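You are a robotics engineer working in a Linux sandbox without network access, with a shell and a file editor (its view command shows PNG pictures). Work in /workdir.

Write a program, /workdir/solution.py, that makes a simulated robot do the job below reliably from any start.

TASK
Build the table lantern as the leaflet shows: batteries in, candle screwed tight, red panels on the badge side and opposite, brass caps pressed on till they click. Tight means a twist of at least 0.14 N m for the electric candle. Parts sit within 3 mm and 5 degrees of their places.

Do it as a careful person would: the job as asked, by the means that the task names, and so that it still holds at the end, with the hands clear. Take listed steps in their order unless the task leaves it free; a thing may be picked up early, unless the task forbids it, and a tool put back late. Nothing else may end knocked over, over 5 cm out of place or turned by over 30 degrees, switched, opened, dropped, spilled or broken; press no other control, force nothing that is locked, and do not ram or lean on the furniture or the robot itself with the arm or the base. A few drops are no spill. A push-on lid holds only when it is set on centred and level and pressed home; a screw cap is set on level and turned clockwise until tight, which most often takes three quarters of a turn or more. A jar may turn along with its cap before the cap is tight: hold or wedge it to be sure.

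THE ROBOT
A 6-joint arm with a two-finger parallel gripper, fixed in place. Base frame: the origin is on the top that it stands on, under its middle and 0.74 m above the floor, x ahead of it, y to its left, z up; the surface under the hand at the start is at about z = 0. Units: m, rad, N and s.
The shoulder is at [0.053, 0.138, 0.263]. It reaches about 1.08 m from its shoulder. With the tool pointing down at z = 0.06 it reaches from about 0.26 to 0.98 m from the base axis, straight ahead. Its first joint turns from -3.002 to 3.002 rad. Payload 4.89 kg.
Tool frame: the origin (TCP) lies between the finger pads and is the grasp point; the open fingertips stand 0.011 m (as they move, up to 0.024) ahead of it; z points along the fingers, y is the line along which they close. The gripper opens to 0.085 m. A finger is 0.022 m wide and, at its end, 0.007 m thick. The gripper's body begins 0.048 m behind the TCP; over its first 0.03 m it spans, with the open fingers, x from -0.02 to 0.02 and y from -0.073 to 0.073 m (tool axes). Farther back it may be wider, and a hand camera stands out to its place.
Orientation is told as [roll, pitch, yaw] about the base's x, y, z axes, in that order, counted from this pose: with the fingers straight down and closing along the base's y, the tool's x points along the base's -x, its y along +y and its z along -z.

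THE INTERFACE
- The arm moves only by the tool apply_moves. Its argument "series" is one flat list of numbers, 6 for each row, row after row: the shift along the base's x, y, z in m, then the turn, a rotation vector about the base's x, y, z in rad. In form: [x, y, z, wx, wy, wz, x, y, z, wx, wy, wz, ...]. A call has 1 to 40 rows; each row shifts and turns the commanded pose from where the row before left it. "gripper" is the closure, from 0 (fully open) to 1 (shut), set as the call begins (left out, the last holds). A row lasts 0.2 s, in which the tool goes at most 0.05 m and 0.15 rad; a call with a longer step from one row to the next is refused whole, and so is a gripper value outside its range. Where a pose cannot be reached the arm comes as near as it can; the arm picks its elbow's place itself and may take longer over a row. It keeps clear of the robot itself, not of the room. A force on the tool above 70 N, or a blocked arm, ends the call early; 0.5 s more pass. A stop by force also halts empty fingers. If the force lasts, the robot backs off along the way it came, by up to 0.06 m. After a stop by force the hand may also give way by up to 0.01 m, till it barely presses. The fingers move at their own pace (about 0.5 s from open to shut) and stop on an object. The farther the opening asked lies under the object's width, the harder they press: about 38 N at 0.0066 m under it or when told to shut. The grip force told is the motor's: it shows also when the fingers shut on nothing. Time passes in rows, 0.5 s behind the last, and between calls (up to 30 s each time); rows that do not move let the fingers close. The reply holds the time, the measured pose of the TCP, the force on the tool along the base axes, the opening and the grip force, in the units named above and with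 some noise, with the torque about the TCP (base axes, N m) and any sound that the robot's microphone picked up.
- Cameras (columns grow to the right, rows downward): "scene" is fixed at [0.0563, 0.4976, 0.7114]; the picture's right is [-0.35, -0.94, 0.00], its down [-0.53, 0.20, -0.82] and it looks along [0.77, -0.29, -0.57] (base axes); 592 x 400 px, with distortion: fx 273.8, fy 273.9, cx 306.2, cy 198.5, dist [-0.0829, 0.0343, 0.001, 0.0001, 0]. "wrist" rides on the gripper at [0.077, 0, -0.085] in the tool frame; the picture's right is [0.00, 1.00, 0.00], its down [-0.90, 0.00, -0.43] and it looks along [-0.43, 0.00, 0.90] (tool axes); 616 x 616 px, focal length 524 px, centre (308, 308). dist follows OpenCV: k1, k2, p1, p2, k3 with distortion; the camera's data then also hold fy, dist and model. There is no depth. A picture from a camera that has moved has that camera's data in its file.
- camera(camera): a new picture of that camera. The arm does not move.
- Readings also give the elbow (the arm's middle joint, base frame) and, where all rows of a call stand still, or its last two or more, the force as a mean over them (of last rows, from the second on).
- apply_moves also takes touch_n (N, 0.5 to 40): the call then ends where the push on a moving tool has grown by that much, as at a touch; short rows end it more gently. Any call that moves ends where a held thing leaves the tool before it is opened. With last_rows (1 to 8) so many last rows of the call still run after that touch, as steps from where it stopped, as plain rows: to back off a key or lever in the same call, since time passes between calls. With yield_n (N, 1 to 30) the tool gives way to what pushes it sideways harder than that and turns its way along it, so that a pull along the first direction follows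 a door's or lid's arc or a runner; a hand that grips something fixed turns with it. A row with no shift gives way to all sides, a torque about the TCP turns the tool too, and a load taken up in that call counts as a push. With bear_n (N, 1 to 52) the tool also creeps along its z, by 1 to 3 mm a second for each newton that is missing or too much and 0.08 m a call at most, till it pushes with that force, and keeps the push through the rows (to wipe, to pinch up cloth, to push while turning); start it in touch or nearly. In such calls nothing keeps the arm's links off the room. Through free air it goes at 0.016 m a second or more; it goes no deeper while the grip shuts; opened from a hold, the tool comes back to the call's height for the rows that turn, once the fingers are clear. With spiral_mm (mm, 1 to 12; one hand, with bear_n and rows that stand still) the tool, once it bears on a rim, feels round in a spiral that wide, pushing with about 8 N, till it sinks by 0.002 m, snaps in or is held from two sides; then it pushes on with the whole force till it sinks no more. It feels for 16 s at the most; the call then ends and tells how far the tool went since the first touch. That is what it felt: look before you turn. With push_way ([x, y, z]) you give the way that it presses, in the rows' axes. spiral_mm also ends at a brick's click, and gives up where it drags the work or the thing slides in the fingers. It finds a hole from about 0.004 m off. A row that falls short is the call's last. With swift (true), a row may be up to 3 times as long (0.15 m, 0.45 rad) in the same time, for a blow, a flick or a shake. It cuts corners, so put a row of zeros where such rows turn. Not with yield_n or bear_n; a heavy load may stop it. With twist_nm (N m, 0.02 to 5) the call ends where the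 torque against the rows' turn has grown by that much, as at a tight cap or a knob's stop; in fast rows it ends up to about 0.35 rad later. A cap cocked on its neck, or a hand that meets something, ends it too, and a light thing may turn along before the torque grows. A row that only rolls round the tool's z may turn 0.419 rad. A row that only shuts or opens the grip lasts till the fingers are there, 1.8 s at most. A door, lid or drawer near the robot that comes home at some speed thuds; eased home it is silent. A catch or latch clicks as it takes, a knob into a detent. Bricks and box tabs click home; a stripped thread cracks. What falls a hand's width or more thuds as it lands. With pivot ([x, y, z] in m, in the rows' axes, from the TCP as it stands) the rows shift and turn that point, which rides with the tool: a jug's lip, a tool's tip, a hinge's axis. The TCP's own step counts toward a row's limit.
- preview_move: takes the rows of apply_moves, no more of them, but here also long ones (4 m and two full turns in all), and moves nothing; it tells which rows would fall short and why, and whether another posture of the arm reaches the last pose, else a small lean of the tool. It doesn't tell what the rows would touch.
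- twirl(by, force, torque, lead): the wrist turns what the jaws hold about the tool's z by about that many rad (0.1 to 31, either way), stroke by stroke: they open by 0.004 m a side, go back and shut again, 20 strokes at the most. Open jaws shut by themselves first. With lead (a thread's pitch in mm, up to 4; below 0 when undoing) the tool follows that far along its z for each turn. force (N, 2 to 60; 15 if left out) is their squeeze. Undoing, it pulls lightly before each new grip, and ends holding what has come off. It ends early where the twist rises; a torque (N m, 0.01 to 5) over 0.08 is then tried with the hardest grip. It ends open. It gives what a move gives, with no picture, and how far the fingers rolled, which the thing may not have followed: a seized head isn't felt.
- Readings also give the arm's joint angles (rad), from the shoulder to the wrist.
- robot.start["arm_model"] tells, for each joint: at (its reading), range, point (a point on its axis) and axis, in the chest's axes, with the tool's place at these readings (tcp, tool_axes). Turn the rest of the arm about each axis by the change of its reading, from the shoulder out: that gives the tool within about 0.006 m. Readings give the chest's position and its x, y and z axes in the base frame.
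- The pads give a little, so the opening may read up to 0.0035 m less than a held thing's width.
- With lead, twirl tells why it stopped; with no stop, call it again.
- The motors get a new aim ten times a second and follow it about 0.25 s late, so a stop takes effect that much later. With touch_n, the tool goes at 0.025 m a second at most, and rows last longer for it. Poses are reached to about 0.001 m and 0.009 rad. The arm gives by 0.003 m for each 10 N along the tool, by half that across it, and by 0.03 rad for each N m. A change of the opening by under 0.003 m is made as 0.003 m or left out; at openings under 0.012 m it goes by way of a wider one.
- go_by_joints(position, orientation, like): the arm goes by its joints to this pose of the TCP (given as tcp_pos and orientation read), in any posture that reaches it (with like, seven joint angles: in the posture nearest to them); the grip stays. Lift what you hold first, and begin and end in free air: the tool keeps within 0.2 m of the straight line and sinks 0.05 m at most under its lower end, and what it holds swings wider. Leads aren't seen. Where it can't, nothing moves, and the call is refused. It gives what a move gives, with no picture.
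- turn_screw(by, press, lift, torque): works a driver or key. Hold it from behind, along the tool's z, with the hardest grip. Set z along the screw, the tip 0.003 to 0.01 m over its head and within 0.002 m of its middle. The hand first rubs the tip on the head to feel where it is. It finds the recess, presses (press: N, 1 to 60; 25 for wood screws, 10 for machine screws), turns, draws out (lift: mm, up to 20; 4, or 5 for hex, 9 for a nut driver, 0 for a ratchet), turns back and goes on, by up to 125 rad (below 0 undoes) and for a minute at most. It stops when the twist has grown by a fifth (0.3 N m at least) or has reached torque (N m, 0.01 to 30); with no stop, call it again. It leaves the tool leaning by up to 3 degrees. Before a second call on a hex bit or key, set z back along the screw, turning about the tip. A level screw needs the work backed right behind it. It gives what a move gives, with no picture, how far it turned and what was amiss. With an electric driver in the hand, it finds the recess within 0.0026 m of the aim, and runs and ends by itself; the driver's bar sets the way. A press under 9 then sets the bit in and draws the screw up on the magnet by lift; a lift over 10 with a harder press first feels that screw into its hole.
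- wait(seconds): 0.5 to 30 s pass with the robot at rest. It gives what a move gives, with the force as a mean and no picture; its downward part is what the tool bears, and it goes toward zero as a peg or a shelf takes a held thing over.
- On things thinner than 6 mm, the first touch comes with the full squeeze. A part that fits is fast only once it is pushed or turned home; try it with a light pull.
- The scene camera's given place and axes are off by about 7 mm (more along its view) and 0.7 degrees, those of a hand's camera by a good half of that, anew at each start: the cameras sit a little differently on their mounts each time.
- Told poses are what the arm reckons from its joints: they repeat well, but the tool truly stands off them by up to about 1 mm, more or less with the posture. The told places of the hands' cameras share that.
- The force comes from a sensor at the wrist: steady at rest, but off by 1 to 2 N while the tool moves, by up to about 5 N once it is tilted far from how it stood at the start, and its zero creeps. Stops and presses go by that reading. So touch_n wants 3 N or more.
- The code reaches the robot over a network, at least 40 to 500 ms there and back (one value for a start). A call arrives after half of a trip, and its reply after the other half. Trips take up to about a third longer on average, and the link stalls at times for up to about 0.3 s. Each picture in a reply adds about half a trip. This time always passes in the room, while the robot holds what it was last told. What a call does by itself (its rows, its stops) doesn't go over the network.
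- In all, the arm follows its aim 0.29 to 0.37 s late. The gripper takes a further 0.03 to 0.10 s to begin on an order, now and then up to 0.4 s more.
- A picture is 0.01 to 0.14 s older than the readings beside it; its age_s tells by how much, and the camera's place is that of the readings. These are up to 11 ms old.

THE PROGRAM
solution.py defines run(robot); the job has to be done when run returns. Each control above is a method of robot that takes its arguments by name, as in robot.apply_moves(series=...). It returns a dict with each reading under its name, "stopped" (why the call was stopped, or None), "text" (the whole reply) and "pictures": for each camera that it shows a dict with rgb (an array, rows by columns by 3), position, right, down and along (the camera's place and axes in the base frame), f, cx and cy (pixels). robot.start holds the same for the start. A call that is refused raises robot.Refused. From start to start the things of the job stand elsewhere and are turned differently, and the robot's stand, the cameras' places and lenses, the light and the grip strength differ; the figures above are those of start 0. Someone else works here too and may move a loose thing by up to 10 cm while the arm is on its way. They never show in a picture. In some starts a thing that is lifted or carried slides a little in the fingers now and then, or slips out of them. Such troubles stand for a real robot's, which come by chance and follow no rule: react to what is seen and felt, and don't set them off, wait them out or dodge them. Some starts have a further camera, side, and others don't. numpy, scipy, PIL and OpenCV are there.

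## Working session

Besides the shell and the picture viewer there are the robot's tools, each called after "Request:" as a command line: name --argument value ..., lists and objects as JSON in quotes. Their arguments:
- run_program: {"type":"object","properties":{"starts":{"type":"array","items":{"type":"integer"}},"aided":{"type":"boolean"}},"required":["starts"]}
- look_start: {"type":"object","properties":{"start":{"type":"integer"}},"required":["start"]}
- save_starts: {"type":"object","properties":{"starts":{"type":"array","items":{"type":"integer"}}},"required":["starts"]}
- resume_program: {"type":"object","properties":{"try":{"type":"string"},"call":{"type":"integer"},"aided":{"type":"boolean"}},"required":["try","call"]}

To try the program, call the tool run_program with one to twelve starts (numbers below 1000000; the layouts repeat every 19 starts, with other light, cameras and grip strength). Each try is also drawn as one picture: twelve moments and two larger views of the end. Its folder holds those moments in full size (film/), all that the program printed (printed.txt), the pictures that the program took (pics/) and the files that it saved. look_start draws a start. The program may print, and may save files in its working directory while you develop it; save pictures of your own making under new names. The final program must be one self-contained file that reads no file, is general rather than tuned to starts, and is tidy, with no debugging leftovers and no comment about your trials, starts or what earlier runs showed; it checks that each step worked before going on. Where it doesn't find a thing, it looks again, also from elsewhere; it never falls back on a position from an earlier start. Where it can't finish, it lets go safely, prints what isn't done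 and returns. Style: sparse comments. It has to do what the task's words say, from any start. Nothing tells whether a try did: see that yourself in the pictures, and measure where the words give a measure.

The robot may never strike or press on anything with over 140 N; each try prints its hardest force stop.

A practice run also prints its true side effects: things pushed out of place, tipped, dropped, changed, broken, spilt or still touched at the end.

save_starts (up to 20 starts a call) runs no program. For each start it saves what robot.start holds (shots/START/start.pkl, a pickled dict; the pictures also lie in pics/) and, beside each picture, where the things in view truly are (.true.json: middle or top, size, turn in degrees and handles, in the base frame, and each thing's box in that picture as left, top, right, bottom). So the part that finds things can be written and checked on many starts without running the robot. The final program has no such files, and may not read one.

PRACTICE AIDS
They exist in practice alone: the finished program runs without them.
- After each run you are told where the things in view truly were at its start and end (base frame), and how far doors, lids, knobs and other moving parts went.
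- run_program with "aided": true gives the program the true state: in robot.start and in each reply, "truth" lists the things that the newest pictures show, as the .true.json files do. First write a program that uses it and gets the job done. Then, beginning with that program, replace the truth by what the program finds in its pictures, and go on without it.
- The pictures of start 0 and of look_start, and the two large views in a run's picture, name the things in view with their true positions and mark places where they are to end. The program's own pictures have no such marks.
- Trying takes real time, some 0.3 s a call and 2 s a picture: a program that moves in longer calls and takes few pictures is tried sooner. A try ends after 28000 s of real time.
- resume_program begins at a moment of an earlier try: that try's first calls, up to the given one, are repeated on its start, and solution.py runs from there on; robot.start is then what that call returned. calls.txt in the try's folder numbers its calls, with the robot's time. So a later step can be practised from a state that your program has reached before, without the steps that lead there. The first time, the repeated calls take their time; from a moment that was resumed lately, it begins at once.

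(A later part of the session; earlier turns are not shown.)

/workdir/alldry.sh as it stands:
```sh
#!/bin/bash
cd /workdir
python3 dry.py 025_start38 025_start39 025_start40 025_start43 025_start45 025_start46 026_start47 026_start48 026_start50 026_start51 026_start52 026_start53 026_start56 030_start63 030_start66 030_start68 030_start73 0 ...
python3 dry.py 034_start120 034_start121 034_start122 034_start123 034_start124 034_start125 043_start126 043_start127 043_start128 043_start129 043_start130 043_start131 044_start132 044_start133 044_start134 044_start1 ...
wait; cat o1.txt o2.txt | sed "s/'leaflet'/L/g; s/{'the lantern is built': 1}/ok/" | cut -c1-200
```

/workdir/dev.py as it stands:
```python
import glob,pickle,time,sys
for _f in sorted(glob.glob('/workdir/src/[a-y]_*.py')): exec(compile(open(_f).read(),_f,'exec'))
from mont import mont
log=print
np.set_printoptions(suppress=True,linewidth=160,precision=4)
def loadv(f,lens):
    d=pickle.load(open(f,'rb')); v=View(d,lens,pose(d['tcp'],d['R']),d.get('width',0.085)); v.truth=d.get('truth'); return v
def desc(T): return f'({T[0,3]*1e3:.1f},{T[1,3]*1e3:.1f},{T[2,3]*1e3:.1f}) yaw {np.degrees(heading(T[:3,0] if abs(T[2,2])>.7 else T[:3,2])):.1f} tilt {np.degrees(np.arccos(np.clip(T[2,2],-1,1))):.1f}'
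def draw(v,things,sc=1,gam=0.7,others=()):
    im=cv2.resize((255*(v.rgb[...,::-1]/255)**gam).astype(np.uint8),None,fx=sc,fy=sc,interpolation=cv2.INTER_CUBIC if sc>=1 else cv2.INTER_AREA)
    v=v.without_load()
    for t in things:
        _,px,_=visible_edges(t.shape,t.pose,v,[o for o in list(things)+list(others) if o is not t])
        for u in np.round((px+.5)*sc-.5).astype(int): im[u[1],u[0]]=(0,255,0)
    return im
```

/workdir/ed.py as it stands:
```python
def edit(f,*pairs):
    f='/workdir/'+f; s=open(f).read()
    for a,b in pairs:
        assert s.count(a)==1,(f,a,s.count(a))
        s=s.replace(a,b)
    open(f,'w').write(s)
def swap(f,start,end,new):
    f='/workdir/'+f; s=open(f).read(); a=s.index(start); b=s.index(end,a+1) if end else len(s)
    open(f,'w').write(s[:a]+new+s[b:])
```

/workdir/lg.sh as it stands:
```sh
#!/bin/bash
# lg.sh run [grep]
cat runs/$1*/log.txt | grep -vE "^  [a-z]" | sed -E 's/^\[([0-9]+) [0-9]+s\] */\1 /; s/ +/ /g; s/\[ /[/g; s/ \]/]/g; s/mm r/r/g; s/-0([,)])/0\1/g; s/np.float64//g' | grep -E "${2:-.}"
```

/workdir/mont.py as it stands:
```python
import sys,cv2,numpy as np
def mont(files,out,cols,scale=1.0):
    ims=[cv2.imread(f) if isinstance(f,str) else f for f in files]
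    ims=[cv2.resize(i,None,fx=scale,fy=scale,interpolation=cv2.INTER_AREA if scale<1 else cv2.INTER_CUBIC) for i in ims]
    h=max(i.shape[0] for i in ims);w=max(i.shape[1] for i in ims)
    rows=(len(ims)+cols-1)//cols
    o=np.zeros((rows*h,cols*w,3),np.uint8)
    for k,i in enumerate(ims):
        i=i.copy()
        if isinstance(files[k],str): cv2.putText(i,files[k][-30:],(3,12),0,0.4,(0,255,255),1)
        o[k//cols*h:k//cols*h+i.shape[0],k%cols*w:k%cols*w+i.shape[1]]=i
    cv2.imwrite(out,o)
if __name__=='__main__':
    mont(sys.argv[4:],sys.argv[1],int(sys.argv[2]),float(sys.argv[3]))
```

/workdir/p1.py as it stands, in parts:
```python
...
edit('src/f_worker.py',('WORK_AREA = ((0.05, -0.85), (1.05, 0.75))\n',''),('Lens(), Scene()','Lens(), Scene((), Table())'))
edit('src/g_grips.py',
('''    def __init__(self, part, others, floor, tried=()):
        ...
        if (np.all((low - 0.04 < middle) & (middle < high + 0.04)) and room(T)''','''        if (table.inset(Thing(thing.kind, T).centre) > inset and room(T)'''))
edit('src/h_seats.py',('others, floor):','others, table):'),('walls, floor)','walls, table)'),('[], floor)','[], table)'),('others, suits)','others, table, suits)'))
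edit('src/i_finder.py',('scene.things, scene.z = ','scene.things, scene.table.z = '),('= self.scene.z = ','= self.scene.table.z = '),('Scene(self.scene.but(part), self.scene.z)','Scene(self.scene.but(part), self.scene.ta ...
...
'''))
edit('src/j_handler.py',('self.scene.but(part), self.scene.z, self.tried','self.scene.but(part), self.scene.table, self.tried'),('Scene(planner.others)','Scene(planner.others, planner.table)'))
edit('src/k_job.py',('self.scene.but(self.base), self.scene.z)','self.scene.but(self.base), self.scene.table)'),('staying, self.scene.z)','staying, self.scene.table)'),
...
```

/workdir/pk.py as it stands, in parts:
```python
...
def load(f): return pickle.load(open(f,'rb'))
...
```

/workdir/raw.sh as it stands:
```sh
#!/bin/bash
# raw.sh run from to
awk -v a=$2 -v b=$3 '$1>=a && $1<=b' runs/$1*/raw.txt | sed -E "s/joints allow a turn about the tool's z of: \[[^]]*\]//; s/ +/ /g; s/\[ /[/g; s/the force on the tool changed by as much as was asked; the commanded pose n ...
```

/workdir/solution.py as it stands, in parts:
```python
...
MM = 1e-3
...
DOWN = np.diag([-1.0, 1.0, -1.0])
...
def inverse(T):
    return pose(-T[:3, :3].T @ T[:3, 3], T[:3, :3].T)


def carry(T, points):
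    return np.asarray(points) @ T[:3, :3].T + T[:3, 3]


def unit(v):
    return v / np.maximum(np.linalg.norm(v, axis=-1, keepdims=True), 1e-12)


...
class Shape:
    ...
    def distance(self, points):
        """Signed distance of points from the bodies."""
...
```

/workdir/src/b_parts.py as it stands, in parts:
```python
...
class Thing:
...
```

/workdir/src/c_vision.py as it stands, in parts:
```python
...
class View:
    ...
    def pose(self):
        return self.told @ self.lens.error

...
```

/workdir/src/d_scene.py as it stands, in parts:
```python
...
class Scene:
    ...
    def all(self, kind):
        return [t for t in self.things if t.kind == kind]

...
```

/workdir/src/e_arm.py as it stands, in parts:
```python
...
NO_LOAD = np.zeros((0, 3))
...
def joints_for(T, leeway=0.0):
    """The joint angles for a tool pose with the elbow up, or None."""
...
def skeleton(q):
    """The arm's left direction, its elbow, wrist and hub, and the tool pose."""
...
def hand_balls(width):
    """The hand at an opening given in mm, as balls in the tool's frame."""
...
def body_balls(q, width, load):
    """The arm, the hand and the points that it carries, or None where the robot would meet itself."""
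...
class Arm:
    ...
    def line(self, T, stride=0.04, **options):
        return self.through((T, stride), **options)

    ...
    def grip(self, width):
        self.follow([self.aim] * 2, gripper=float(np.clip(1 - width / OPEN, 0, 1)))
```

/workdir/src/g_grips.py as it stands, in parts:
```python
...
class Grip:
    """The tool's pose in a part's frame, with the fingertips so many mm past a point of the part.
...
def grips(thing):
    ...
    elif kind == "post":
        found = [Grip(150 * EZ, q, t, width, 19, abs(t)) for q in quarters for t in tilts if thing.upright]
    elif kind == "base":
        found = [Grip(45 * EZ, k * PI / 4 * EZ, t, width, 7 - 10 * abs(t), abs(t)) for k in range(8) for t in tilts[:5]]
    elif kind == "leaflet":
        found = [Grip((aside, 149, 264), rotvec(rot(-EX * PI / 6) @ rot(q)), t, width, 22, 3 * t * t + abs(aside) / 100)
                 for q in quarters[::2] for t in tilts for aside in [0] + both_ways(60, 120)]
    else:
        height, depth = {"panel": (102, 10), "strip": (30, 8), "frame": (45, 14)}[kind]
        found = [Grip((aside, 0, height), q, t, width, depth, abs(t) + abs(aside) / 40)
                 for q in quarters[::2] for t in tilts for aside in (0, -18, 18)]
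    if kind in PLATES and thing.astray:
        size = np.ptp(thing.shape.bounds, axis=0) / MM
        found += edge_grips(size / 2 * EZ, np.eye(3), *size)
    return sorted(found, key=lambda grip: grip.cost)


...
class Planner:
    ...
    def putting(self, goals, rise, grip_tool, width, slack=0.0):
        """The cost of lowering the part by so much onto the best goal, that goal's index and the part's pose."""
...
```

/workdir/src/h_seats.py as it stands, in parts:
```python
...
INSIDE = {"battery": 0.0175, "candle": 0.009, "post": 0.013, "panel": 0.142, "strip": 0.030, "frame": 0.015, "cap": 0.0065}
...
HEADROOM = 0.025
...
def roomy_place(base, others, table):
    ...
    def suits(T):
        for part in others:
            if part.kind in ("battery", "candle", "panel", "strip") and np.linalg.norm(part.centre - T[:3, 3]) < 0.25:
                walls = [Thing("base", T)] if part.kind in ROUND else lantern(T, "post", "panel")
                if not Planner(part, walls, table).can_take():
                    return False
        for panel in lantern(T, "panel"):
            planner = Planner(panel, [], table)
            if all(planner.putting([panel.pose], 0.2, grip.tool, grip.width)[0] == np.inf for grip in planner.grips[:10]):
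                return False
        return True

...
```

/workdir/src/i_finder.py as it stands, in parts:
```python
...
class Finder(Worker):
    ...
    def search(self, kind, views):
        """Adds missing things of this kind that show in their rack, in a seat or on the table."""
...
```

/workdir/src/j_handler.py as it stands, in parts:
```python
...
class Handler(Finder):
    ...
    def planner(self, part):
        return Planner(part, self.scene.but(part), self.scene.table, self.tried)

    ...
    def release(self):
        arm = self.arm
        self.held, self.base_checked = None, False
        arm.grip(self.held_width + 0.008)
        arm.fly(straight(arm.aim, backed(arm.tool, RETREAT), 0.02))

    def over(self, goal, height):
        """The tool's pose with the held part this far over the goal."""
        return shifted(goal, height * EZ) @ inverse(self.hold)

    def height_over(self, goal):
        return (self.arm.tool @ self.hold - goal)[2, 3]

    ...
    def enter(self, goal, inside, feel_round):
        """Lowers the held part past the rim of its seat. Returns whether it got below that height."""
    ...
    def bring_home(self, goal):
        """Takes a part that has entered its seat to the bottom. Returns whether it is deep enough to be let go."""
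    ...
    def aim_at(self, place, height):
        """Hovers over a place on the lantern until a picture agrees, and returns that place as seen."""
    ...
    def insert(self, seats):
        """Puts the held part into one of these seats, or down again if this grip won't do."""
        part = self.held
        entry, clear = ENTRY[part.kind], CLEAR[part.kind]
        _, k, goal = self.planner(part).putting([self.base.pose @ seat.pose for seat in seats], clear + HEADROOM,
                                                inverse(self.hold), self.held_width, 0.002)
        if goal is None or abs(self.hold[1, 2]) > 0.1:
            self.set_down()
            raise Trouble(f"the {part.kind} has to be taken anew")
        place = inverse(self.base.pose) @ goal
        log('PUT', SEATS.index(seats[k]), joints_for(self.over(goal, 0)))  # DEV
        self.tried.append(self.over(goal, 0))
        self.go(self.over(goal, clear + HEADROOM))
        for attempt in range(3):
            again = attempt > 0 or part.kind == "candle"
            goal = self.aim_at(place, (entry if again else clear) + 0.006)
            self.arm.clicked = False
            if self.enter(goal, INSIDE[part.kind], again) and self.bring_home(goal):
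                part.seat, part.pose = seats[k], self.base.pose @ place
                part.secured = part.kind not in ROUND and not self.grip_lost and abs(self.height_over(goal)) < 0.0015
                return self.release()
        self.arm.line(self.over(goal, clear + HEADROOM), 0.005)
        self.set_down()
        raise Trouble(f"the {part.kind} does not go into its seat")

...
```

Request:
run_program --starts '[177,178,179,180,181,182]' --aided true

```text
start 177: the program ran to its end; ended at 1558 s after 623 calls; force stops 0; side effects: none; picture: runs/053_start177/film.png
truly, at the start (base frame, m): lantern base middle [0.736, -0.372, 0.048], turned 68.0 degrees; lantern battery middle [0.892, -0.364, 0.045], turned 2.0 degrees; lantern battery middle [0.886, -0.276, 0.045], turned -49.0 degrees; grooved post middle [0.59, -0.198, 0.122], turned 90.0 degrees; grooved post middle [0.59, -0.142, 0.122], turned 180.0 degrees; grooved post middle [0.59, -0.088, 0.122], turned 90.0 degrees; grooved post middle [0.59, -0.033, 0.122], turned 0.0 degrees; red paper panel middle [0.63, -0.715, 0.08], turned 180.0 degrees; lattice strip middle [0.795, -0.713, 0.043], turned 180.0 degrees; blue paper panel middle [0.63, -0.66, 0.08], turned -180.0 degrees; lattice strip middle [0.795, -0.658, 0.043], turned 180.0 degrees; red paper panel middle [0.63, -0.605, 0.08], turned 180.0 degrees; lattice strip middle [0.795, -0.603, 0.043], turned 180.0 degrees; blue paper panel middle [0.63, -0.545, 0.08], turned -180.0 degrees; lattice strip middle [0.795, -0.548, 0.043], turned 180.0 degrees; lantern top frame middle [0.798, -0.008, 0.045], turned 170.0 degrees
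truly, at the end (base frame, m): lantern base middle [0.736, -0.373, 0.048], turned 68.0 degrees; grooved post middle [0.768, -0.449, 0.131], turned 68.0 degrees; grooved post middle [0.812, -0.341, 0.131], turned 158.0 degrees; grooved post middle [0.704, -0.297, 0.131], turned -112.0 degrees; grooved post middle [0.66, -0.405, 0.131], turned -22.0 degrees; red paper panel middle [0.79, -0.395, 0.111], turned -112.0 degrees; lattice strip middle [0.683, -0.351, 0.186], turned -112.0 degrees; blue paper panel middle [0.714, -0.426, 0.111], turned -22.0 degrees; lattice strip middle [0.789, -0.395, 0.186], turned 68.0 degrees; red paper panel middle [0.682, -0.351, 0.111], turned -112.0 degrees; lattice strip middle [0.714, -0.427, 0.186], turned -22.0 degrees; blue paper panel middle [0.758, -0.319, 0.111], turned -22.0 degrees; lattice strip middle [0.758, -0.319, 0.186], turned -22.0 degrees; lantern top frame middle [0.736, -0.372, 0.23], turned 68.0 degrees; electric candle middle [0.736, -0.373, 0.103], turned 121.0 degrees; corner cap middle [0.66, -0.405, 0.228], turned -111.0 degrees
setback: the fingers missed the cap
setback: the panel does not go into its seat
setback: the cap slipped out of the fingers
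setback: the cap slipped out of the fingers
the lantern is built

start 178: the program ran to its end; ended at 1052 s after 446 calls; force stops 0; side effects: none; picture: runs/053_start178/film.png
truly, at the start (base frame, m): lantern base middle [0.764, -0.286, 0.048], turned 29.0 degrees; lantern battery middle [0.754, -0.09, 0.045], turned 65.0 degrees; lantern battery middle [0.494, -0.119, 0.045], turned -62.0 degrees; grooved post middle [0.59, -0.148, 0.122], turned 90.0 degrees; grooved post middle [0.59, -0.092, 0.122], turned 180.0 degrees; grooved post middle [0.59, -0.038, 0.122], turned 90.0 degrees; grooved post middle [0.59, 0.017, 0.122], turned 0.0 degrees; red paper panel middle [0.63, -0.665, 0.08], turned 180.0 degrees; lattice strip middle [0.795, -0.663, 0.043], turned 180.0 degrees; blue paper panel middle [0.63, -0.61, 0.08], turned -180.0 degrees; lattice strip middle [0.795, -0.608, 0.043], turned 180.0 degrees; red paper panel middle [0.63, -0.555, 0.08], turned 180.0 degrees; lattice strip middle [0.795, -0.553, 0.043], turned 180.0 degrees; blue paper panel middle [0.63, -0.495, 0.08], turned -180.0 degrees; lattice strip middle [0.795, -0.498, 0.043], turned 180.0 degrees; lantern top frame middle [0.774, 0.05, 0.045], turned 78.0 degrees
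truly, at the end (base frame, m): lantern base middle [0.764, -0.285, 0.048], turned 28.0 degrees; grooved post middle [0.842, -0.31, 0.131], turned 118.0 degrees; grooved post middle [0.74, -0.364, 0.131], turned 28.0 degrees; grooved post middle [0.789, -0.207, 0.131], turned -152.0 degrees; grooved post middle [0.686, -0.261, 0.131], turned -62.0 degrees; red paper panel middle [0.791, -0.337, 0.111], turned 28.0 degrees; blue paper panel middle [0.816, -0.258, 0.111], turned 118.0 degrees; red paper panel middle [0.737, -0.234, 0.111], turned -152.0 degrees; lattice strip middle [0.816, -0.258, 0.186], turned 117.0 degrees; blue paper panel middle [0.713, -0.312, 0.111], turned -62.0 degrees; lattice strip middle [0.713, -0.312, 0.186], turned -62.0 degrees; lantern top frame middle [0.764, -0.285, 0.23], turned 28.0 degrees; electric candle middle [0.764, -0.285, 0.103], turned -99.0 degrees; corner cap middle [0.74, -0.364, 0.228], turned -122.0 degrees; corner cap middle [0.686, -0.261, 0.228], turned -105.0 degrees; corner cap middle [0.842, -0.31, 0.228], turned -138.0 degrees
the lantern is built

start 179: the program ran to its end; ended at 1299 s after 521 calls; force stops 0; side effects: none; picture: runs/053_start179/film.png
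truly, at the start (base frame, m): lantern base middle [0.683, -0.299, 0.048], turned 142.0 degrees; lantern battery middle [0.844, -0.232, 0.045], turned -56.0 degrees; lantern battery middle [0.881, -0.187, 0.045], turned 140.0 degrees; grooved post middle [0.59, -0.148, 0.122], turned 90.0 degrees; grooved post middle [0.59, -0.092, 0.122], turned 180.0 degrees; grooved post middle [0.59, -0.038, 0.122], turned 90.0 degrees; grooved post middle [0.59, 0.017, 0.122], turned 0.0 degrees; red paper panel middle [0.63, -0.665, 0.08], turned 180.0 degrees; lattice strip middle [0.795, -0.663, 0.043], turned 180.0 degrees; blue paper panel middle [0.63, -0.61, 0.08], turned -180.0 degrees; lattice strip middle [0.795, -0.608, 0.043], turned 180.0 degrees; red paper panel middle [0.63, -0.555, 0.08], turned 180.0 degrees; lattice strip middle [0.795, -0.553, 0.043], turned 180.0 degrees; blue paper panel middle [0.63, -0.495, 0.08], turned -180.0 degrees; lattice strip middle [0.795, -0.498, 0.043], turned 180.0 degrees; lantern top frame middle [0.744, 0.11, 0.045], turned -12.0 degrees
truly, at the end (base frame, m): lantern base middle [0.684, -0.299, 0.048], turned 142.0 degrees; grooved post middle [0.693, -0.381, 0.131], turned 52.0 degrees; grooved post middle [0.765, -0.29, 0.131], turned 142.0 degrees; grooved post middle [0.674, -0.218, 0.131], turned -128.0 degrees; grooved post middle [0.602, -0.309, 0.131], turned -38.0 degrees; red paper panel middle [0.72, -0.254, 0.111], turned -38.0 degrees; lattice strip middle [0.638, -0.264, 0.186], turned -129.0 degrees; blue paper panel middle [0.729, -0.335, 0.111], turned 52.0 degrees; lattice strip middle [0.729, -0.336, 0.186], turned 51.0 degrees; red paper panel middle [0.648, -0.345, 0.111], turned -38.0 degrees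; lattice strip middle [0.72, -0.254, 0.186], turned -38.0 degrees; blue paper panel middle [0.638, -0.263, 0.111], turned -128.0 degrees; lattice strip middle [0.648, -0.345, 0.186], turned -38.0 degrees; lantern top frame middle [0.684, -0.299, 0.23], turned -38.0 degrees; electric candle middle [0.684, -0.299, 0.103], turned -102.0 degrees; corner cap middle [0.765, -0.29, 0.228], turned 130.0 degrees
setback: the cap slipped out of the fingers
setback: stopped in row 10: the held thing left the tool; the commanded pose is now the measured one
setback: the cap slipped out of the fingers
the lantern is built

start 180: the program ran to its end; ended at 1307 s after 454 calls; force stops 0; side effects: none; picture: runs/053_start180/film.png
truly, at the start (base frame, m): lantern base middle [0.664, -0.369, 0.048], turned -115.0 degrees; lantern battery middle [0.821, -0.441, 0.045], turned -14.0 degrees; lantern battery middle [0.8, 0.044, 0.045], turned -24.0 degrees; grooved post middle [0.54, -0.148, 0.122], turned 90.0 degrees; grooved post middle [0.54, -0.092, 0.122], turned 180.0 degrees; grooved post middle [0.54, -0.038, 0.122], turned 90.0 degrees; grooved post middle [0.54, 0.017, 0.122], turned 0.0 degrees; red paper panel middle [0.58, -0.665, 0.08], turned 180.0 degrees; lattice strip middle [0.745, -0.663, 0.043], turned 180.0 degrees; blue paper panel middle [0.58, -0.61, 0.08], turned -180.0 degrees; lattice strip middle [0.745, -0.608, 0.043], turned 180.0 degrees; red paper panel middle [0.58, -0.555, 0.08], turned 180.0 degrees; lattice strip middle [0.745, -0.553, 0.043], turned 180.0 degrees; blue paper panel middle [0.58, -0.495, 0.08], turned -180.0 degrees; lattice strip middle [0.745, -0.498, 0.043], turned 180.0 degrees; lantern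 top frame middle [0.673, 0.035, 0.045], turned 81.0 degrees
truly, at the end (base frame, m): lantern base middle [0.664, -0.369, 0.048], turned -115.0 degrees; lantern battery middle [0.66, -0.376, 0.081], turned -129.0 degrees; lantern battery middle [0.667, -0.361, 0.08], turned -138.0 degrees; grooved post middle [0.692, -0.446, 0.131], turned 65.0 degrees; grooved post middle [0.741, -0.34, 0.131], turned 155.0 degrees; grooved post middle [0.586, -0.396, 0.131], turned -25.0 degrees; grooved post middle [0.636, -0.291, 0.131], turned -115.0 degrees; red paper panel middle [0.716, -0.393, 0.111], turned 65.0 degrees; lattice strip middle [0.611, -0.344, 0.186], turned -115.0 degrees; blue paper panel middle [0.639, -0.421, 0.111], turned -25.0 degrees; lattice strip middle [0.716, -0.392, 0.186], turned 65.0 degrees; red paper panel middle [0.611, -0.344, 0.111], turned -115.0 degrees; lattice strip middle [0.639, -0.421, 0.186], turned -25.0 degrees; blue paper panel middle [0.688, -0.316, 0.111], turned -25.0 degrees; lattice strip middle [0.688, -0.316, 0.186], turned 155.0 degrees; lantern top frame middle [0.663, -0.368, 0.23], turned -115.0 degrees
the lantern is built

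start 181: the program ran to its end; ended at 1097 s after 474 calls; force stops 0; side effects: none; picture: runs/053_start181/film.png
truly, at the start (base frame, m): lantern base middle [0.615, -0.355, 0.048], turned 99.0 degrees; lantern battery middle [0.544, -0.231, 0.045], turned -88.0 degrees; lantern battery middle [0.789, -0.389, 0.045], turned 154.0 degrees; grooved post middle [0.54, -0.148, 0.122], turned 90.0 degrees; grooved post middle [0.54, -0.092, 0.122], turned 180.0 degrees; grooved post middle [0.54, -0.038, 0.122], turned 90.0 degrees; grooved post middle [0.54, 0.017, 0.122], turned 0.0 degrees; red paper panel middle [0.58, -0.665, 0.08], turned 180.0 degrees; lattice strip middle [0.745, -0.662, 0.043], turned 180.0 degrees; blue paper panel middle [0.58, -0.61, 0.08], turned -180.0 degrees; lattice strip middle [0.745, -0.607, 0.043], turned 180.0 degrees; red paper panel middle [0.58, -0.555, 0.08], turned 180.0 degrees; lattice strip middle [0.745, -0.552, 0.043], turned 180.0 degrees; blue paper panel middle [0.58, -0.495, 0.08], turned -180.0 degrees; lattice strip middle [0.745, -0.497, 0.043], turned 180.0 degrees; lantern top frame middle [0.691, 0.142, 0.045], turned -116.0 degrees
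truly, at the end (base frame, m): lantern base middle [0.615, -0.355, 0.048], turned 99.0 degrees; grooved post middle [0.682, -0.404, 0.131], turned 99.0 degrees; grooved post middle [0.663, -0.289, 0.131], turned -171.0 degrees; grooved post middle [0.567, -0.422, 0.131], turned 9.0 degrees; grooved post middle [0.548, -0.308, 0.131], turned -80.0 degrees; red paper panel middle [0.673, -0.347, 0.111], turned 99.0 degrees; lattice strip middle [0.558, -0.366, 0.186], turned -81.0 degrees; blue paper panel middle [0.625, -0.413, 0.111], turned 9.0 degrees; lattice strip middle [0.672, -0.346, 0.186], turned 99.0 degrees; red paper panel middle [0.558, -0.366, 0.111], turned -81.0 degrees; lattice strip middle [0.625, -0.413, 0.186], turned 9.0 degrees; blue paper panel middle [0.606, -0.298, 0.111], turned -170.0 degrees; lattice strip middle [0.606, -0.298, 0.186], turned -171.0 degrees; lantern top frame middle [0.615, -0.356, 0.23], turned 99.0 degrees; electric candle middle [0.615, -0.355, 0.103], turned -114.0 degrees; corner cap middle [0.567, -0.422, 0.228], turned -126.0 degrees
the lantern is built

start 182: the program ran to its end; ended at 1174 s after 479 calls; force stops 0; side effects: none; picture: runs/053_start182/film.png
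truly, at the start (base frame, m): lantern base middle [0.668, -0.306, 0.048], turned -162.0 degrees; lantern battery middle [0.81, -0.438, 0.045], turned 70.0 degrees; lantern battery middle [0.753, -0.154, 0.045], turned -74.0 degrees; grooved post middle [0.59, -0.148, 0.122], turned 90.0 degrees; grooved post middle [0.59, -0.092, 0.122], turned 180.0 degrees; grooved post middle [0.59, -0.038, 0.122], turned 90.0 degrees; grooved post middle [0.59, 0.017, 0.122], turned 0.0 degrees; red paper panel middle [0.63, -0.665, 0.08], turned 180.0 degrees; lattice strip middle [0.795, -0.662, 0.043], turned 180.0 degrees; blue paper panel middle [0.63, -0.61, 0.08], turned -180.0 degrees; lattice strip middle [0.795, -0.607, 0.043], turned 180.0 degrees; red paper panel middle [0.63, -0.555, 0.08], turned 180.0 degrees; lattice strip middle [0.795, -0.552, 0.043], turned 180.0 degrees; blue paper panel middle [0.63, -0.495, 0.08], turned -180.0 degrees; lattice strip middle [0.795, -0.497, 0.043], turned 180.0 degrees; lantern top frame middle [0.815, -0.006, 0.045], turned 78.0 degrees
truly, at the end (base frame, m): lantern base middle [0.667, -0.305, 0.048], turned -162.0 degrees; grooved post middle [0.74, -0.343, 0.131], turned 107.0 degrees; grooved post middle [0.705, -0.232, 0.131], turned -162.0 degrees; grooved post middle [0.63, -0.378, 0.131], turned 18.0 degrees; grooved post middle [0.594, -0.268, 0.131], turned -72.0 degrees; red paper panel middle [0.685, -0.361, 0.111], turned 18.0 degrees; lattice strip middle [0.612, -0.323, 0.186], turned -72.0 degrees; blue paper panel middle [0.723, -0.287, 0.111], turned 108.0 degrees; lattice strip middle [0.722, -0.287, 0.186], turned 108.0 degrees; red paper panel middle [0.649, -0.25, 0.111], turned -162.0 degrees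; lattice strip middle [0.685, -0.36, 0.186], turned 18.0 degrees; blue paper panel middle [0.612, -0.323, 0.111], turned -72.0 degrees; lattice strip middle [0.649, -0.25, 0.186], turned -162.0 degrees; lantern top frame middle [0.667, -0.305, 0.23], turned -162.0 degrees; electric candle middle [0.667, -0.305, 0.103], turned -153.0 degrees; corner cap middle [0.704, -0.232, 0.228], turned 112.0 degrees
setback: the lantern does not show where it was
setback: the candle has to be taken anew
setback: stopped in row 23: the held thing left the tool; the commanded pose is now the measured one
setback: the cap slipped out of the fingers
the lantern is built
```

```bash
cd /workdir && ./lg.sh 053_start177 | grep -B22 -A8 "does not go" | cut -c1-110; echo; ./lg.sh 053_start182 | grep -B12 -A22 "does not show" | cut -c1-110; for s in 177 179; do ./lg.sh 053_start$s | grep -B3 "cap slipped" | cut -c1-110; done; grep -c "leant" runs/05[23]*/raw.txt runs/048*/raw.txt | grep -v ":0"
```

```text
261 TRUE [-4.6 -11.6 2.8] tilt 14
261 hold d(-0.9,-0.1,0.1)r(9,27,-3) 0.48 107
261 SLID d(0.1,-0.0,-0.7)r(1,222,-1) 0.863 122
261 lantern d(0.1,-0.0,-0.1)r(0,0,0) 0.749 621
263 TRUE [-4. -8.3 3.2] tilt 14
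263 hold d(0.6,0.2,-0.0)r(5,11,-2) 0.462 111
263 SLID d(0.7,0.1,-1.7)r(-2,169,0) 0.793 126
263 lantern d(0.2,0.3,0.0)r(0,0,0) 0.728 615
264 lower d(1.3,-0.0,145.5)r(-4,4,-2) [0. 2. 2.1]
265 spiral d(2.8,0.6,138.6)r(-2,28,1) [0.8 2.4 2.4]
266 lower d(2.0,-0.5,111.6)r(-6,28,1) [0.9 3.8 2.1]
268 TRUE [-12. -29.2 25.8] tilt 52
268 hold d(0.2,-0.9,-0.0)r(1,3,-3) 0.111 105
268 lantern d(-0.4,-0.1,0.1)r(0,0,-4) 0.716 469
269 lower d(0.9,-0.3,136.8)r(-6,0,-3) [0. 1.2 0.5]
270 lower d(0.3,-0.8,135.9)r(-6,0,-3) [0.6 2.3 0.9]
271 DOWN (630.2,-713.8,24.2) yaw -0.1 tilt 0.0
274 TRUE [-32.9 0.4 26.6] tilt 53
274 hold d(0.1,-0.9,-0.0)r(0,2,-2) 0.092 122
274 rack d(0.7,-1.7,0.0)r(0,0,0) 0.915 60
275 lower d(0.0,0.1,-0.7)r(-1,0,-1) [-0.3 -0.6 -0.6]
280 racked d(0.2,1.2,0.1)r(2,0,3) 0.452 216
280 SETBACK the panel does not go into its seat
285 slots [(0.44, 263), (0.0, 0), (0.0, 0), (0.0, 0), (0.0, 0)]
285 search panel ['(580.2,-713.4,76.2) yaw 0.5 tilt 80.0']
285 marks panel 0
285 TAKE panel (580.2,-713.4,76.2) yaw 0.5 tilt 80.0 2.23 [-1.22 1. 1.02 2.25 1.04 -1.16]
288 confirm d(-0.3,-0.8,-0.8)r(-7,8,10) 0.805 120
290 gripped 0.0048 d(-0.7,-0.2,-0.5)r(1,0,3) [-0.3 -0.3 0.3] 34.7
291 DOWN (592.7,-115.1,129.7) yaw -90.0 tilt 165.7
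293 true [0.2 0.5 -0.7] tilt 166

113 push [0.32 0. 4.1] [0.6 -1.1 21.5]
114 push [0.42 0.1 1.7] [0.2 0.5 21.6]
115 push [0.32 -0.1 -0.4] [0. 0.1 22.4]
121 lantern d(0.2,-0.0,-0.1)r(0,0,0) 0.593 388
122 PRESS battery 0 0.2
122 pressed True 0.2
123 TAKE candle (802.4,-269.0,44.5) yaw 24.2 tilt 90.0 0.695 [-0.39 1.25 0.56 1.55 1.84 2.36]
126 confirm d(0.0,0.3,-0.6)r(4,0,0) 0.624 131
128 gripped 0.0476 d(0.2,0.1,-0.8)r(4,3,2) [0.2 -0.4 0.6] 35.7
129 PUT 2 [-0.98 0.92 1.33 1.35 0.62 0.57]
132 hold d(1.1,-0.2,-0.1)r(0,-16,0) 0.505 124
132 lantern d(0.0,0.0,0.0)r(0,0,0) 0 0
132 SETBACK the lantern does not show where it was
134 find lantern (667.5,-304.4,20.5) yaw -162.1 tilt 0.0 0.806 162
136 find lantern (667.3,-304.4,20.5) yaw -162.1 tilt 0.0 0.826 307
136 DOWN (650.0,170.0,20.5) yaw -60.0 tilt 0.0
138 hold d(0.8,-0.3,-0.3)r(0,6,-1) 0.486 125
139 down d(-0.2,-0.1,1.2)r(-5,-2,1) [1.8 1.1 -1.2]
141 SETBACK the candle has to be taken anew
141 TAKE candle (650.0,170.0,20.5) yaw -60.0 tilt 0.0 0 [0.06 0.6 1.82 2.42 1.57 1.11]
144 confirm d(0.1,0.2,0.0)r(0,0,0) 0.603 129
146 gripped 0.0479 d(-0.1,-0.1,-0.8)r(-2,0,3) [0.6 0.3 -0.3] 35.2
147 PUT 2 [-0.66 0.65 1.58 2.23 1.57 2.17]
150 hold d(-0.2,-0.2,-0.2)r(1,-4,0) 0.528 124
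150 lantern d(-0.4,0.1,-0.1)r(0,0,2) 0.815 137
151 lower d(-0.1,0.1,1.7)r(-3,-2,-1) [0.5 -0.1 -0.8]
156 lantern d(0.2,0.0,-0.2)r(0,0,-1) 0.777 342
158 gripped 0.0473 d(0.8,-0.2,-2.5)r(-4,2,7) [-0.7 0.8 2.2] 35.6
159 SCREW 5.8 0.04 [3.4 3. -0.6]
163 SCREW 11.6 0.02 [3.4 1.3 -0.3]
168 twist 12.3 0.15
169 twist 12.4 0.2
170 twist 12.4 0.22
170 SCREW 12.4 0.22 [0.4 0.1 -0.5]
172 TAKE post (590.0,-146.7,25.2) yaw 89.8 tilt 0.1 0.00228 [-0.52 0.3 1.95 2.25 1.57 -2.08]
502 TAKE cap (657.7,0.4,29.2) yaw -88.9 tilt 90.0 0.52 [-0.46 0.69 1.8 2.2 1.07 -2.13]
505 confirm d(0.0,0.2,0.5)r(16,0,0) 0.784 56
507 gripped 0.0181 d(0.3,0.4,-0.0)r(-3,2,0) [-0.4 0.2 -0.1] 37.9
508 SETBACK the cap slipped out of the fingers
--
573 TAKE cap (579.1,-248.9,29.2) yaw -128.1 tilt 90.0 0.421 [-0.7 0.6 1.95 2.55 1.57 -1.61]
576 confirm d(0.0,-0.2,-0.1)r(0,0,0) 0.736 66
578 gripped 0.0181 d(1.5,-0.2,-0.7)r(0,2,-2) [-0.2 0.5 -0.2] 37.9
579 SETBACK the cap slipped out of the fingers
72 TAKE cap (631.1,9.0,28.5) yaw 126.2 tilt 90.0 2.93 [-0.21 0.91 1.29 1.47 1.58 -0.01]
75 confirm d(0.0,0.3,-0.2)r(-16,0,0) 0.502 104
77 gripped 0.0224 d(-0.6,-0.1,-0.5)r(1,-1,-2) [1.1 0.2 1.4] 31.9
78 SETBACK the cap slipped out of the fingers
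--
92 gripped 0.0239 d(-0.5,0.2,0.0)r(1,-1,9) [-1.8 -1.3 1.6] 31.8
93 DOWN (464.8,161.0,28.5) yaw 60.0 tilt 90.0
94 SETBACK stopped in row 10: the held thing left the tool; the commanded pose is now the measured one
94 SETBACK the cap slipped out of the fingers
runs/053_start177/raw.txt:3
```

```bash
cd /workdir && ./lg.sh 053_start177 | awk '$1>=251 && $1<=260' | cut -c1-130; ./raw.sh 053_start177 257 270 | cut -c1-190; grep "leant" runs/053_start177/raw.txt | sed -E 's/^([0-9]+).*\|/\1/' | cut -c1-250; python3 sv.py 053_start177 261 263 268; grep -h -B2 -A3 " SLID " runs/04[3-9]*/log.txt runs/05*/log.txt | grep -E "TRUE|SLID|lower" | cut -c1-90 | head -40
```

```text
254 TRUE [-1.5 -2.3 -11.5] tilt 2
254 hold d(0.7,-0.3,0.0)r(-1,-5,2) 0.642 45
254 SLID d(-3.0,-0.1,15.3)r(0,-35,0) 0.816 54
254 lantern d(0.1,0.3,-0.1)r(0,0,3) 0.72 646
256 TRUE [-1.7 -3.9 3.8] tilt 4
256 hold d(0.2,0.3,-0.1)r(0,-4,1) 0.793 55
256 lantern d(-0.0,0.1,-0.0)r(0,0,-1) 0.734 628
257 lower d(-0.5,-1.1,161.6)r(-7,5,-4) [-0.5 0.2 0.6]
259 TRUE [-3.2 -7.6 4.9] tilt 10
259 hold d(-1.0,0.2,-0.0)r(-1,-3,2) 0.558 61
259 SLID d(-0.3,0.0,-4.4)r(0,161,-1) 0.887 120
259 lantern d(-0.0,-0.1,0.1)r(0,0,1) 0.754 597
257 24 [0.27 0.12 -44.15 -4.07 1.54 -0.08] {'touch_n': 6} t 637.8 [791.9 -390.2 348.3] [-0.007,0.246,1.183] F [-0.5,0.2,0.6] M [-0.04,-0.09,0.01] w 0.0048 35.4 stopped in row 14: TOUCH 
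258 2 [-0. 0. -5.62 ] {'touch_n': 6} t 639.3 [792.2 -390.4 347.6] [-0.003,0.253,1.185] F [-0.1,0.0,0.4] M [0.02,-0.04,-0.01] w 0.0048 34.7 stopped in row 2: TOUCH 
260 5 [-0.98 -2.68 -8.89 148.98 -59.88 0.22] {'touch_n': 6} t 641.7 [791.4 -391.5 341.7] [-0.002,0.087,1.185] F [0.1,1.0,5.7] M [-0.26,0.02,-0.02] w 0.0048 35.5| 
262 6 [-1.02 -2.57 -0.81 206.63 -82.25 -1.01] {'touch_n': 6} t 644.4 [789.6 -395.2 340.5] [-0.005,-0.131,1.185] F [-0.2,-0.5,4.5] M [-0.14,0.03,-0.03] w 0.0048 35.4| 
264 24 [-0.58 -0.84 -22.94 156.17 -64.8 -0.38] {'touch_n': 6} t 650.3 [789.3 -394.5 325.5] [-0.005,-0.307,1.187] F [0.0,2.0,2.1] M [-0.02,-0.15,-0.1] w 0.0048 35.0 stopped in row 24: TOUCH 
265 2 [0. 0. 0. ] {'bear_n': 8,'spiral_mm': 3,'push_way': [0.0,0.0,-1.0]} t 654.7 [790.6 -390.2 318.6] [-0.003,-0.283,1.189] F [0.8,2.4,2.4] M [0.13,-0.1,-0.05] w 0.0048 34.7 stopped in row 
266 33 [-1.49 -6.1 -146.63 26.35 -8.35 -0.94] {'touch_n': 6} t 657.0 [790.9 -391.2 291.6] [-0.007,-0.283,1.19] F [0.9,3.8,2.1] M [0.14,-0.12,-0.09] w 0.0048 35.0 stopped in row 8: TOUCH 
267 9 [-1.2 -4.89 44.27 21.16 -6.71 -0.75] {'touch_n': 6} t 659.8 [789. -396.8 334.9] [-0.007,-0.307,1.19] F [-1.0,-0.3,0.1] M [0.04,-0.14,-0.1] w 0.0048 35.2| 
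269 11 [-0.14 -0.63 -20.93 0. 0. -4.03] {'touch_n': 6} t 663.6 [788.9 -396. 316.8] [-0.007,-0.311,1.182] F [0.0,1.2,0.5] M [0.24,-0.18,-0.07] w 0.0048 35.5 stopped in row 11: TOUCH 
270 32 [0. 0. -144.79 ] {'touch_n': 6} t 664.9 [789.1 -396.7 315.9] [-0.007,-0.311,1.182] F [0.6,2.3,0.9] M [0.17,-0.14,-0.08] w 0.0048 34.9 stopped in row 3: TOUCH 
289 joints allow a turn about the tool's z of: [4.189, -1.745] the forearm leant on something, up to 7 N
290 mean force: [-0.83, -0.24, 0.14] joints allow a turn about the tool's z of: [4.189, -1.745] the forearm leant on something, up to 9 N
291 joints allow a turn about the tool's z of: [4.189, -1.745] the forearm leant on something, up to 6 N
[116 439s]   TRUE [ 0.9 -0.1 -4.3] tilt 0
[116 440s]   SLID d(0.2,0.2,4.1)mm r(-1,-8,-0) 0.77 94
[117 444s]   lower d(0.4,-0.4,6.1)mm r(-1,-3,4) [ 0.4 -0.3 -0.4]
[118 447s]   lower d(0.4,0.5,-0.0)mm r(3,-1,4) [-0.4 -0.1  0.8]
[169 612s]   TRUE [ 0.9 -0.6 -5.7] tilt 8
[169 612s]   SLID d(0.4,0.3,-0.7)mm r(-0,-62,2) 0.778 120
[318 1146s]   TRUE [ 0.8 -0.5 -5.3] tilt 3
[318 1146s]   SLID d(4.5,0.1,6.3)mm r(1,2,2) 0.714 85
[320 1149s]   TRUE [ 0.5 -1.1  2.4] tilt 3
[320 1149s]   SLID d(-2.8,-0.3,-2.8)mm r(-0,56,0) 0.794 96
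[291 1039s]   TRUE [-0.9  1.   6.7] tilt 3
[291 1039s]   SLID d(0.1,-0.2,-0.1)mm r(0,-122,-1) 0.546 65
[90 385s]   TRUE [ -0.5   0.5 -11.4] tilt 0
[90 385s]   SLID d(-0.5,-0.2,11.4)mm r(-0,-2,0) 0.794 86
[119 453s]   TRUE [ -0.7  -0.8 -23.4] tilt 0
[119 453s]   SLID d(-0.1,-0.0,21.4)mm r(3,-24,-0) 0.79 130
[139 504s]   TRUE [-0.   0.7 -9.4] tilt 0
[139 504s]   SLID d(-0.4,0.0,9.4)mm r(-0,-3,1) 0.933 119
[351 1320s]   TRUE [-0.6  1.5 -2.1] tilt 92
[351 1320s]   SLID d(1.7,0.0,0.4)mm r(12,-50,-1) 0.878 102
[395 1462s]   TRUE [-13.9   3.3   1.1] tilt 6
[395 1462s]   SLID d(4.4,-0.3,0.4)mm r(-0,212,-5) 0.478 128
[412 1521s]   TRUE [-0.5 -3.2  0.2] tilt 93
[412 1521s]   SLID d(0.6,-0.3,-1.2)mm r(12,-73,0) 0.655 128
[197 756s]   TRUE [ 0.2 -1.8  1.4] tilt 89
[197 757s]   SLID d(-0.4,-0.5,-0.2)mm r(-1,302,1) 0.689 24
[217 832s]   SLID d(-0.1,-0.1,1.0)mm r(-10,-5,1) 0.808 121
[303 1088s]   TRUE [-2.1 -0.2 -2. ] tilt 4
[303 1088s]   SLID d(0.5,0.4,4.1)mm r(-3,-245,0) 0.456 92
[371 1277s]   TRUE [ 4.6 -0.7 -2.7] tilt 10
[371 1277s]   SLID d(0.1,0.4,2.9)mm r(0,26,1) 0.88 53
[474 1611s]   TRUE [ 1.1 -1.  -2. ] tilt 90
[474 1611s]   SLID d(-1.2,0.2,0.7)mm r(1,-108,-0) 0.566 117
[491 1660s]   SLID d(-0.9,0.1,3.1)mm r(0,21,0) 0.88 56
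[130 548s]   SLID d(-0.3,-0.3,-0.6)mm r(1,-19,-0) 0.704 115
[131 553s]   lower d(0.2,0.0,6.5)mm r(0,-4,3) [ 0.2 -0.2  0.2]
[132 557s]   lower d(-0.2,-0.2,0.5)mm r(-2,-2,3) [-0.1  0.6  1. ]
[176 627s]   TRUE [ 0.1 -0.6 -2.5] tilt 0
[176 627s]   SLID d(0.1,0.0,2.8)mm r(-0,-2,-0) 0.717 79
[177 633s]   lower d(-0.3,0.4,6.6)mm r(-2,-5,-3) [ 1.5 -2.2 -0.1]
```

View /workdir/v/a.png

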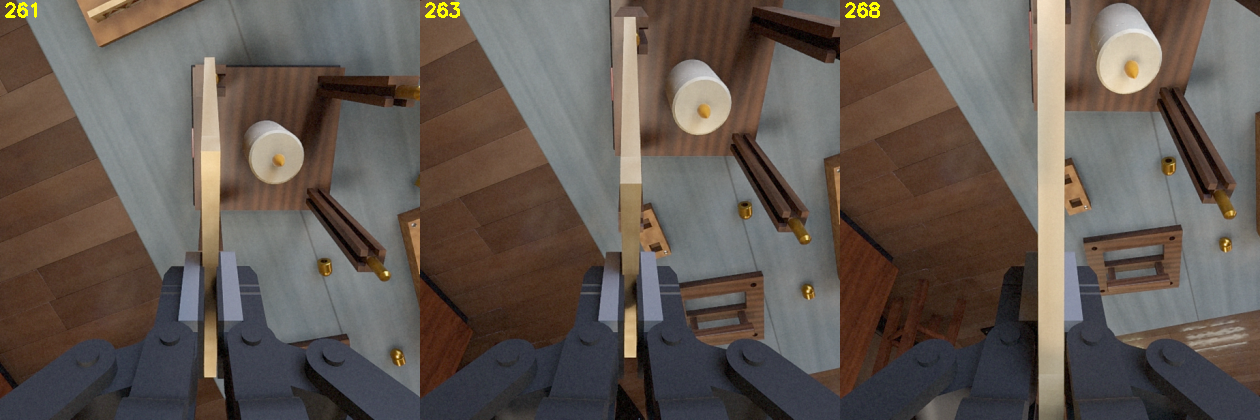

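```bash
cd /workdir && python3 - <<'E'
import sys; sys.path.insert(0,'/workdir')
from ed import *
edit('src/j_handler.py',
("""        for attempt in range(3):
            again = attempt > 0 or part.kind == "candle"
            goal = self.aim_at(place, (entry if again else clear) + 0.006)
            self.arm.clicked = False
            if self.enter(goal, INSIDE[part.kind], again) and self.bring_home(goal):
""","""        hover = entry if part.kind == "candle" else clear
        for attempt in range(3):
            goal = self.aim_at(place, hover + 0.006)
            self.arm.clicked = False
            if self.enter(goal, INSIDE[part.kind], attempt > 0 or part.kind == "candle") and self.bring_home(goal):
"""),
("""                return self.release()
        self.arm.line(self.over(goal, clear + HEADROOM), 0.005)
""","""                return self.release()
            hover = entry if self.height_over(goal) < entry + 0.003 else max(clear, self.height_over(goal))
        self.arm.line(self.over(goal, clear + HEADROOM), 0.005)
"""))
edit('src/g_grips.py',
("""        height, depth = {"panel": (102, 10), "strip": (30, 8), "frame": (45, 14)}[kind]
        found = [Grip((aside, 0, height), q, t, width, depth, abs(t) + abs(aside) / 40)
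""","""        height, *depths = {"panel": (102, 22, 10), "strip": (30, 12, 10), "frame": (45, 18, 15)}[kind]
        found = [Grip((aside, 0, height), q, t, width, np.interp(abs(t), (0.1, 0.4), depths), abs(t) + abs(aside) / 40)
"""))
E
cat t57.py; grep -h -E "TAKE panel|TAKE strip" runs/05[23]*/log.txt | awk '{print $4, int($10*5+0.3)/5}' | sort | uniq -c
```

```text
from t56 import *
rows=[]
for d in sorted(glob.glob('runs/0[34]*')+glob.glob('runs/02[56]*')):
    fs=sorted(glob.glob(d+'/st*.pkl'),key=lambda f:int(re.search(r'(\d+)\.pkl',f)[1]))
    if not fs: continue
    ns=[int(re.search(r'(\d+)\.pkl',f)[1]) for f in fs]; cur=None
    for l in open(d+'/raw.txt'):
        n=int(l.split()[0]); k=np.searchsorted(ns,n)-1
        if k<0: continue
        if k!=cur:
            cur=k; s=pickle.load(open(fs[k],'rb')); s2=pickle.load(open(fs[min(k+1,len(fs)-1)],'rb')); P=[np.zeros((1,3))]
            for t in s['things']:
                if t['kind']=='leaflet' and any(u['kind']=='leaflet' and u['pose']==t['pose'] for u in s2['things']): P.append(carry(np.array(t['pose']),np.c_[np.linspace(-.21,.21,100),np.full(100,.149),np.full(100,.264)]))
                if t.get('seat') is not None and t['kind'] in('post','frame','cap'): P.append(carry(np.array(t['pose']),SHAPES[t['kind']].cloud))
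            P=np.concatenate(P)
        m=re.search(r' t [\d.]+ \[([^]]*)\] \[([^]]*)\]',l); T=pose(np.array(m[1].split(),float)*MM,Rotation.from_euler('xyz',eval(m[2])).as_matrix()@DOWN)
        q=joints_for(T,.3)
        if q is None: continue
        left,elbow,wrist,hub,_=skeleton(q); ax=unit(wrist-elbow); D=(P-wrist)@np.c_[ax,left,np.cross(left,ax)]; r=np.linalg.norm(D,axis=1)
        if r.min()<.085: rows.append((round(r.min()*1e3),(D[r.argmin()]*1e3).round().astype(int).tolist(),'LEANT' if 'forearm leant' in l else '',d[5:],n))
seen=set()
for r in sorted(rows):
    if (r[3],r[4]//12) in seen: continue
    seen.add((r[3],r[4]//12)); print(*r)
     39 panel 0
      3 panel 0.2
      3 panel 0.4
      1 panel 0.6
      1 panel 0.8
      1 panel 1
      1 panel 2.2
      1 panel 3.4
     13 strip 0
      8 strip 0.2
     11 strip 0.4
      7 strip 0.6
      1 strip 0.8
      1 strip 1
      3 strip 1.2
      2 strip 1.4
```

```bash
cd /workdir && python3 - <<'E'
from dev import *
import re
d='runs/053_start177'
s=pickle.load(open(d+'/st285.pkl','rb'))
things=[]
for x in s['things']:
    t=Thing(x['kind'],np.array(x['pose'])); things.append(t)
for l in open(d+'/raw.txt'):
    n=int(l.split()[0])
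    if n in (287,289,290,291):
        m=re.search(r' t [\d.]+ \[([^]]*)\] \[([^]]*)\]',l); T=pose(np.array(m[1].split(),float)*MM,Rotation.from_euler('xyz',eval(m[2])).as_matrix()@DOWN)
        q=joints_for(T,.3); B=body_balls(q,.02,NO_LOAD); nh=len(hand_balls(20)); B=B[nh:]
        left,elbow,wrist,hub,_=skeleton(q); ax=unit(wrist-elbow)
        for t in things:
            g=t.shape.distance(carry(inverse(t.pose),B[:,:3]))-B[:,3]
            if g.min()<.03:
                P=carry(t.pose,np.c_[np.linspace(-.21,.21,100),np.full(100,.149),np.full(100,.264)]); D=(P-wrist)@np.c_[ax,left,np.cross(left,ax)]
                k=np.linalg.norm(P-B[g.argmin(),:3],axis=1).argmin()
                print(n,t.kind,round(g.min()*1e3,1),g.argmin(),(D[k]*1e3).round(),k)
E
./lg.sh 053_start177 "SLIDE|seen|leaflet" | cut -c1-150; ./alldry.sh 2>&1 | grep -v "ok$"
```

```text
289 leaflet -0.3 47 [-24. 111.  53.] 0
290 leaflet -0.2 47 [-24. 111.  53.] 0
291 leaflet 22.7 47 [-15. 111.  78.] 0
11 leaflet []
15 leaflet []
21 leaflet [('(475.6,-341.7,21.0) yaw 99.6 tilt 0.0', 0.83, 383), ('(488.2,-416.3,21.2) yaw 99.6 tilt 0.0', 0.63, 310), ('(461.4,-258.4,21.9) yaw 99.7
34 leaflet [('(476.6,-343.2,20.4) yaw 99.7 tilt 0.0', 0.73, 401), ('(489.5,-417.9,20.0) yaw 99.5 tilt 0.0', 0.53, 323), ('(500.5,-485.2,22.2) yaw 99.9
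134 SLIDE leaflet (476.6,-343.2,20.2) yaw 99.7 tilt 0.0 (476.6,-343.2,20.2) yaw 106.6 tilt 0.0
145 seen d(-2.3,-0.3,0.0)r(0,0,-4) 0.78 237
324 leaflet [('(479.2,-342.8,21.1) yaw 106.2 tilt 0.0', 0.81, 279), ('(460.3,-277.7,21.1) yaw 106.2 tilt 0.0', 0.42, 343), ('(441.2,-212.0,21.6) yaw 1
427 SLIDE leaflet (479.2,-342.8,20.2) yaw 106.2 tilt 0.0 (414.1,-549.1,20.2) yaw 113.1 tilt 0.0
439 seen d(0.3,0.6,0.0)r(0,0,-1) 0.616 208
454 SLIDE leaflet (413.9,-546.5,20.2) yaw 113.0 tilt 0.0 (476.6,-343.2,20.2) yaw 99.7 tilt 0.0
466 seen d(-1.1,-1.1,0.0)r(0,0,-2) 0.789 221
Traceback (most recent call last):
  File "/workdir/dry.py", line 63, in <module>
    print(r,dry(first_state(r)),flush=True)
            ~~~^^^^^^^^^^^^^^^^
  File "/workdir/dry.py", line 49, in dry
    LOGS.clear(); w=Dry(Fake(np.array(s['aim']))); restore(w,s); t=time.time(); w.arm.robot.w=0
                                      ~^^^^^^^
TypeError: 'NoneType' object is not subscriptable
034_start120 49s down 2 slide [L, L, L] q [-1.6 -0.9] {'setback: no strip can be reached': 1, 'the lantern is built': 1}
034_start121 15s down 0 slide [L, L] q [-1.7 -0.3] {'restock cap': 1}
```

```bash
cd /workdir && python3 - <<'E'
import sys; sys.path.insert(0,'/workdir')
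from ed import *
edit('src/g_grips.py',
("""        height, *depths = {"panel": (102, 22, 10), "strip": (30, 12, 10), "frame": (45, 18, 15)}[kind]
        found = [Grip((aside, 0, height), q, t, width, np.interp(abs(t), (0.1, 0.4), depths), abs(t) + abs(aside) / 40)
                 for q in quarters[::2] for t in tilts for aside in (0, -18, 18)]
""","""        height, *depths = {"panel": (102, 21, 10), "strip": (30, 13, 8), "frame": (45, 18, 14)}[kind]
        found = [Grip((aside, 0, height), q, t, width, depth, abs(t) + abs(aside) / 40 + shallow / 4)
                 for q in quarters[::2] for t in tilts for aside in (0, -18, 18) for shallow, depth in enumerate(depths)]
"""))
edit('src/h_seats.py',
("""            if all(planner.putting([panel.pose], 0.2, grip.tool, grip.width)[0] == np.inf for grip in planner.grips[:10]):
""","""            easy = [grip for grip in planner.grips if grip.cost < 0.42]
            if all(planner.putting([panel.pose], 0.2, grip.tool, grip.width)[0] == np.inf for grip in easy):
"""))
E
timeout 3000 ./alldry.sh > o3.txt 2>&1; cat o3.txt | grep -v "^ \|Traceback\|TypeError" | sed 's/ q \[[^]]*\]//; s/_start/:/' | paste - - 
```

```text
025:38 26s down 1 slide [L, L] ok	025:39 24s down 2 slide [L, L] ok
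025:40 24s down 1 slide [L, L] ok	025:43 24s down 1 slide [L, L] ok
025:45 30s down 1 slide [L, L] ok	025:46 27s down 2 slide [L, L] ok
026:47 52s down 4 slide [L, L, L, L] ok	026:48 21s down 2 slide [] ok
026:50 22s down 3 slide ['base'] ok	026:51 16s down 1 slide [] ok
026:52 26s down 2 slide [L, L] ok	026:53 26s down 0 slide [L, L] ok
026:56 56s down 4 slide [L, L, L] ok	030:63 43s down 3 slide [L, L, L] ok
030:66 33s down 2 slide [L, L] ok	030:68 20s down 0 slide [L, L] ok
030:73 22s down 1 slide [L, L] ok	030:74 32s down 2 slide [L, L] ok
034:120 40s down 3 slide [L, L, L] ok	034:121 15s down 0 slide [L, L] {'restock cap': 1}
034:122 30s down 3 slide [L, L] ok	034:123 43s down 2 slide [L, L] ok
034:124 23s down 2 slide [L, L] ok	034:125 17s down 0 slide [L, L] ok
043:126 16s down 0 slide ['base'] ok	043:127 15s down 1 slide [] ok
043:128 25s down 2 slide [L, L] ok	043:129 22s down 0 slide [L, L] ok
043:130 17s down 1 slide [] ok	043:131 34s down 2 slide [L, L] ok
044:132 48s down 3 slide [L, L, L] ok	044:133 32s down 1 slide ['base', L] ok
044:134 22s down 2 slide [L, L] ok	044:135 21s down 1 slide [L, L] ok
044:136 23s down 2 slide [L, L] ok	045:137 42s down 3 slide [L, L, L] ok
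045:139 41s down 2 slide [L, L, L] ok	045:142 33s down 2 slide [L, L] ok
```

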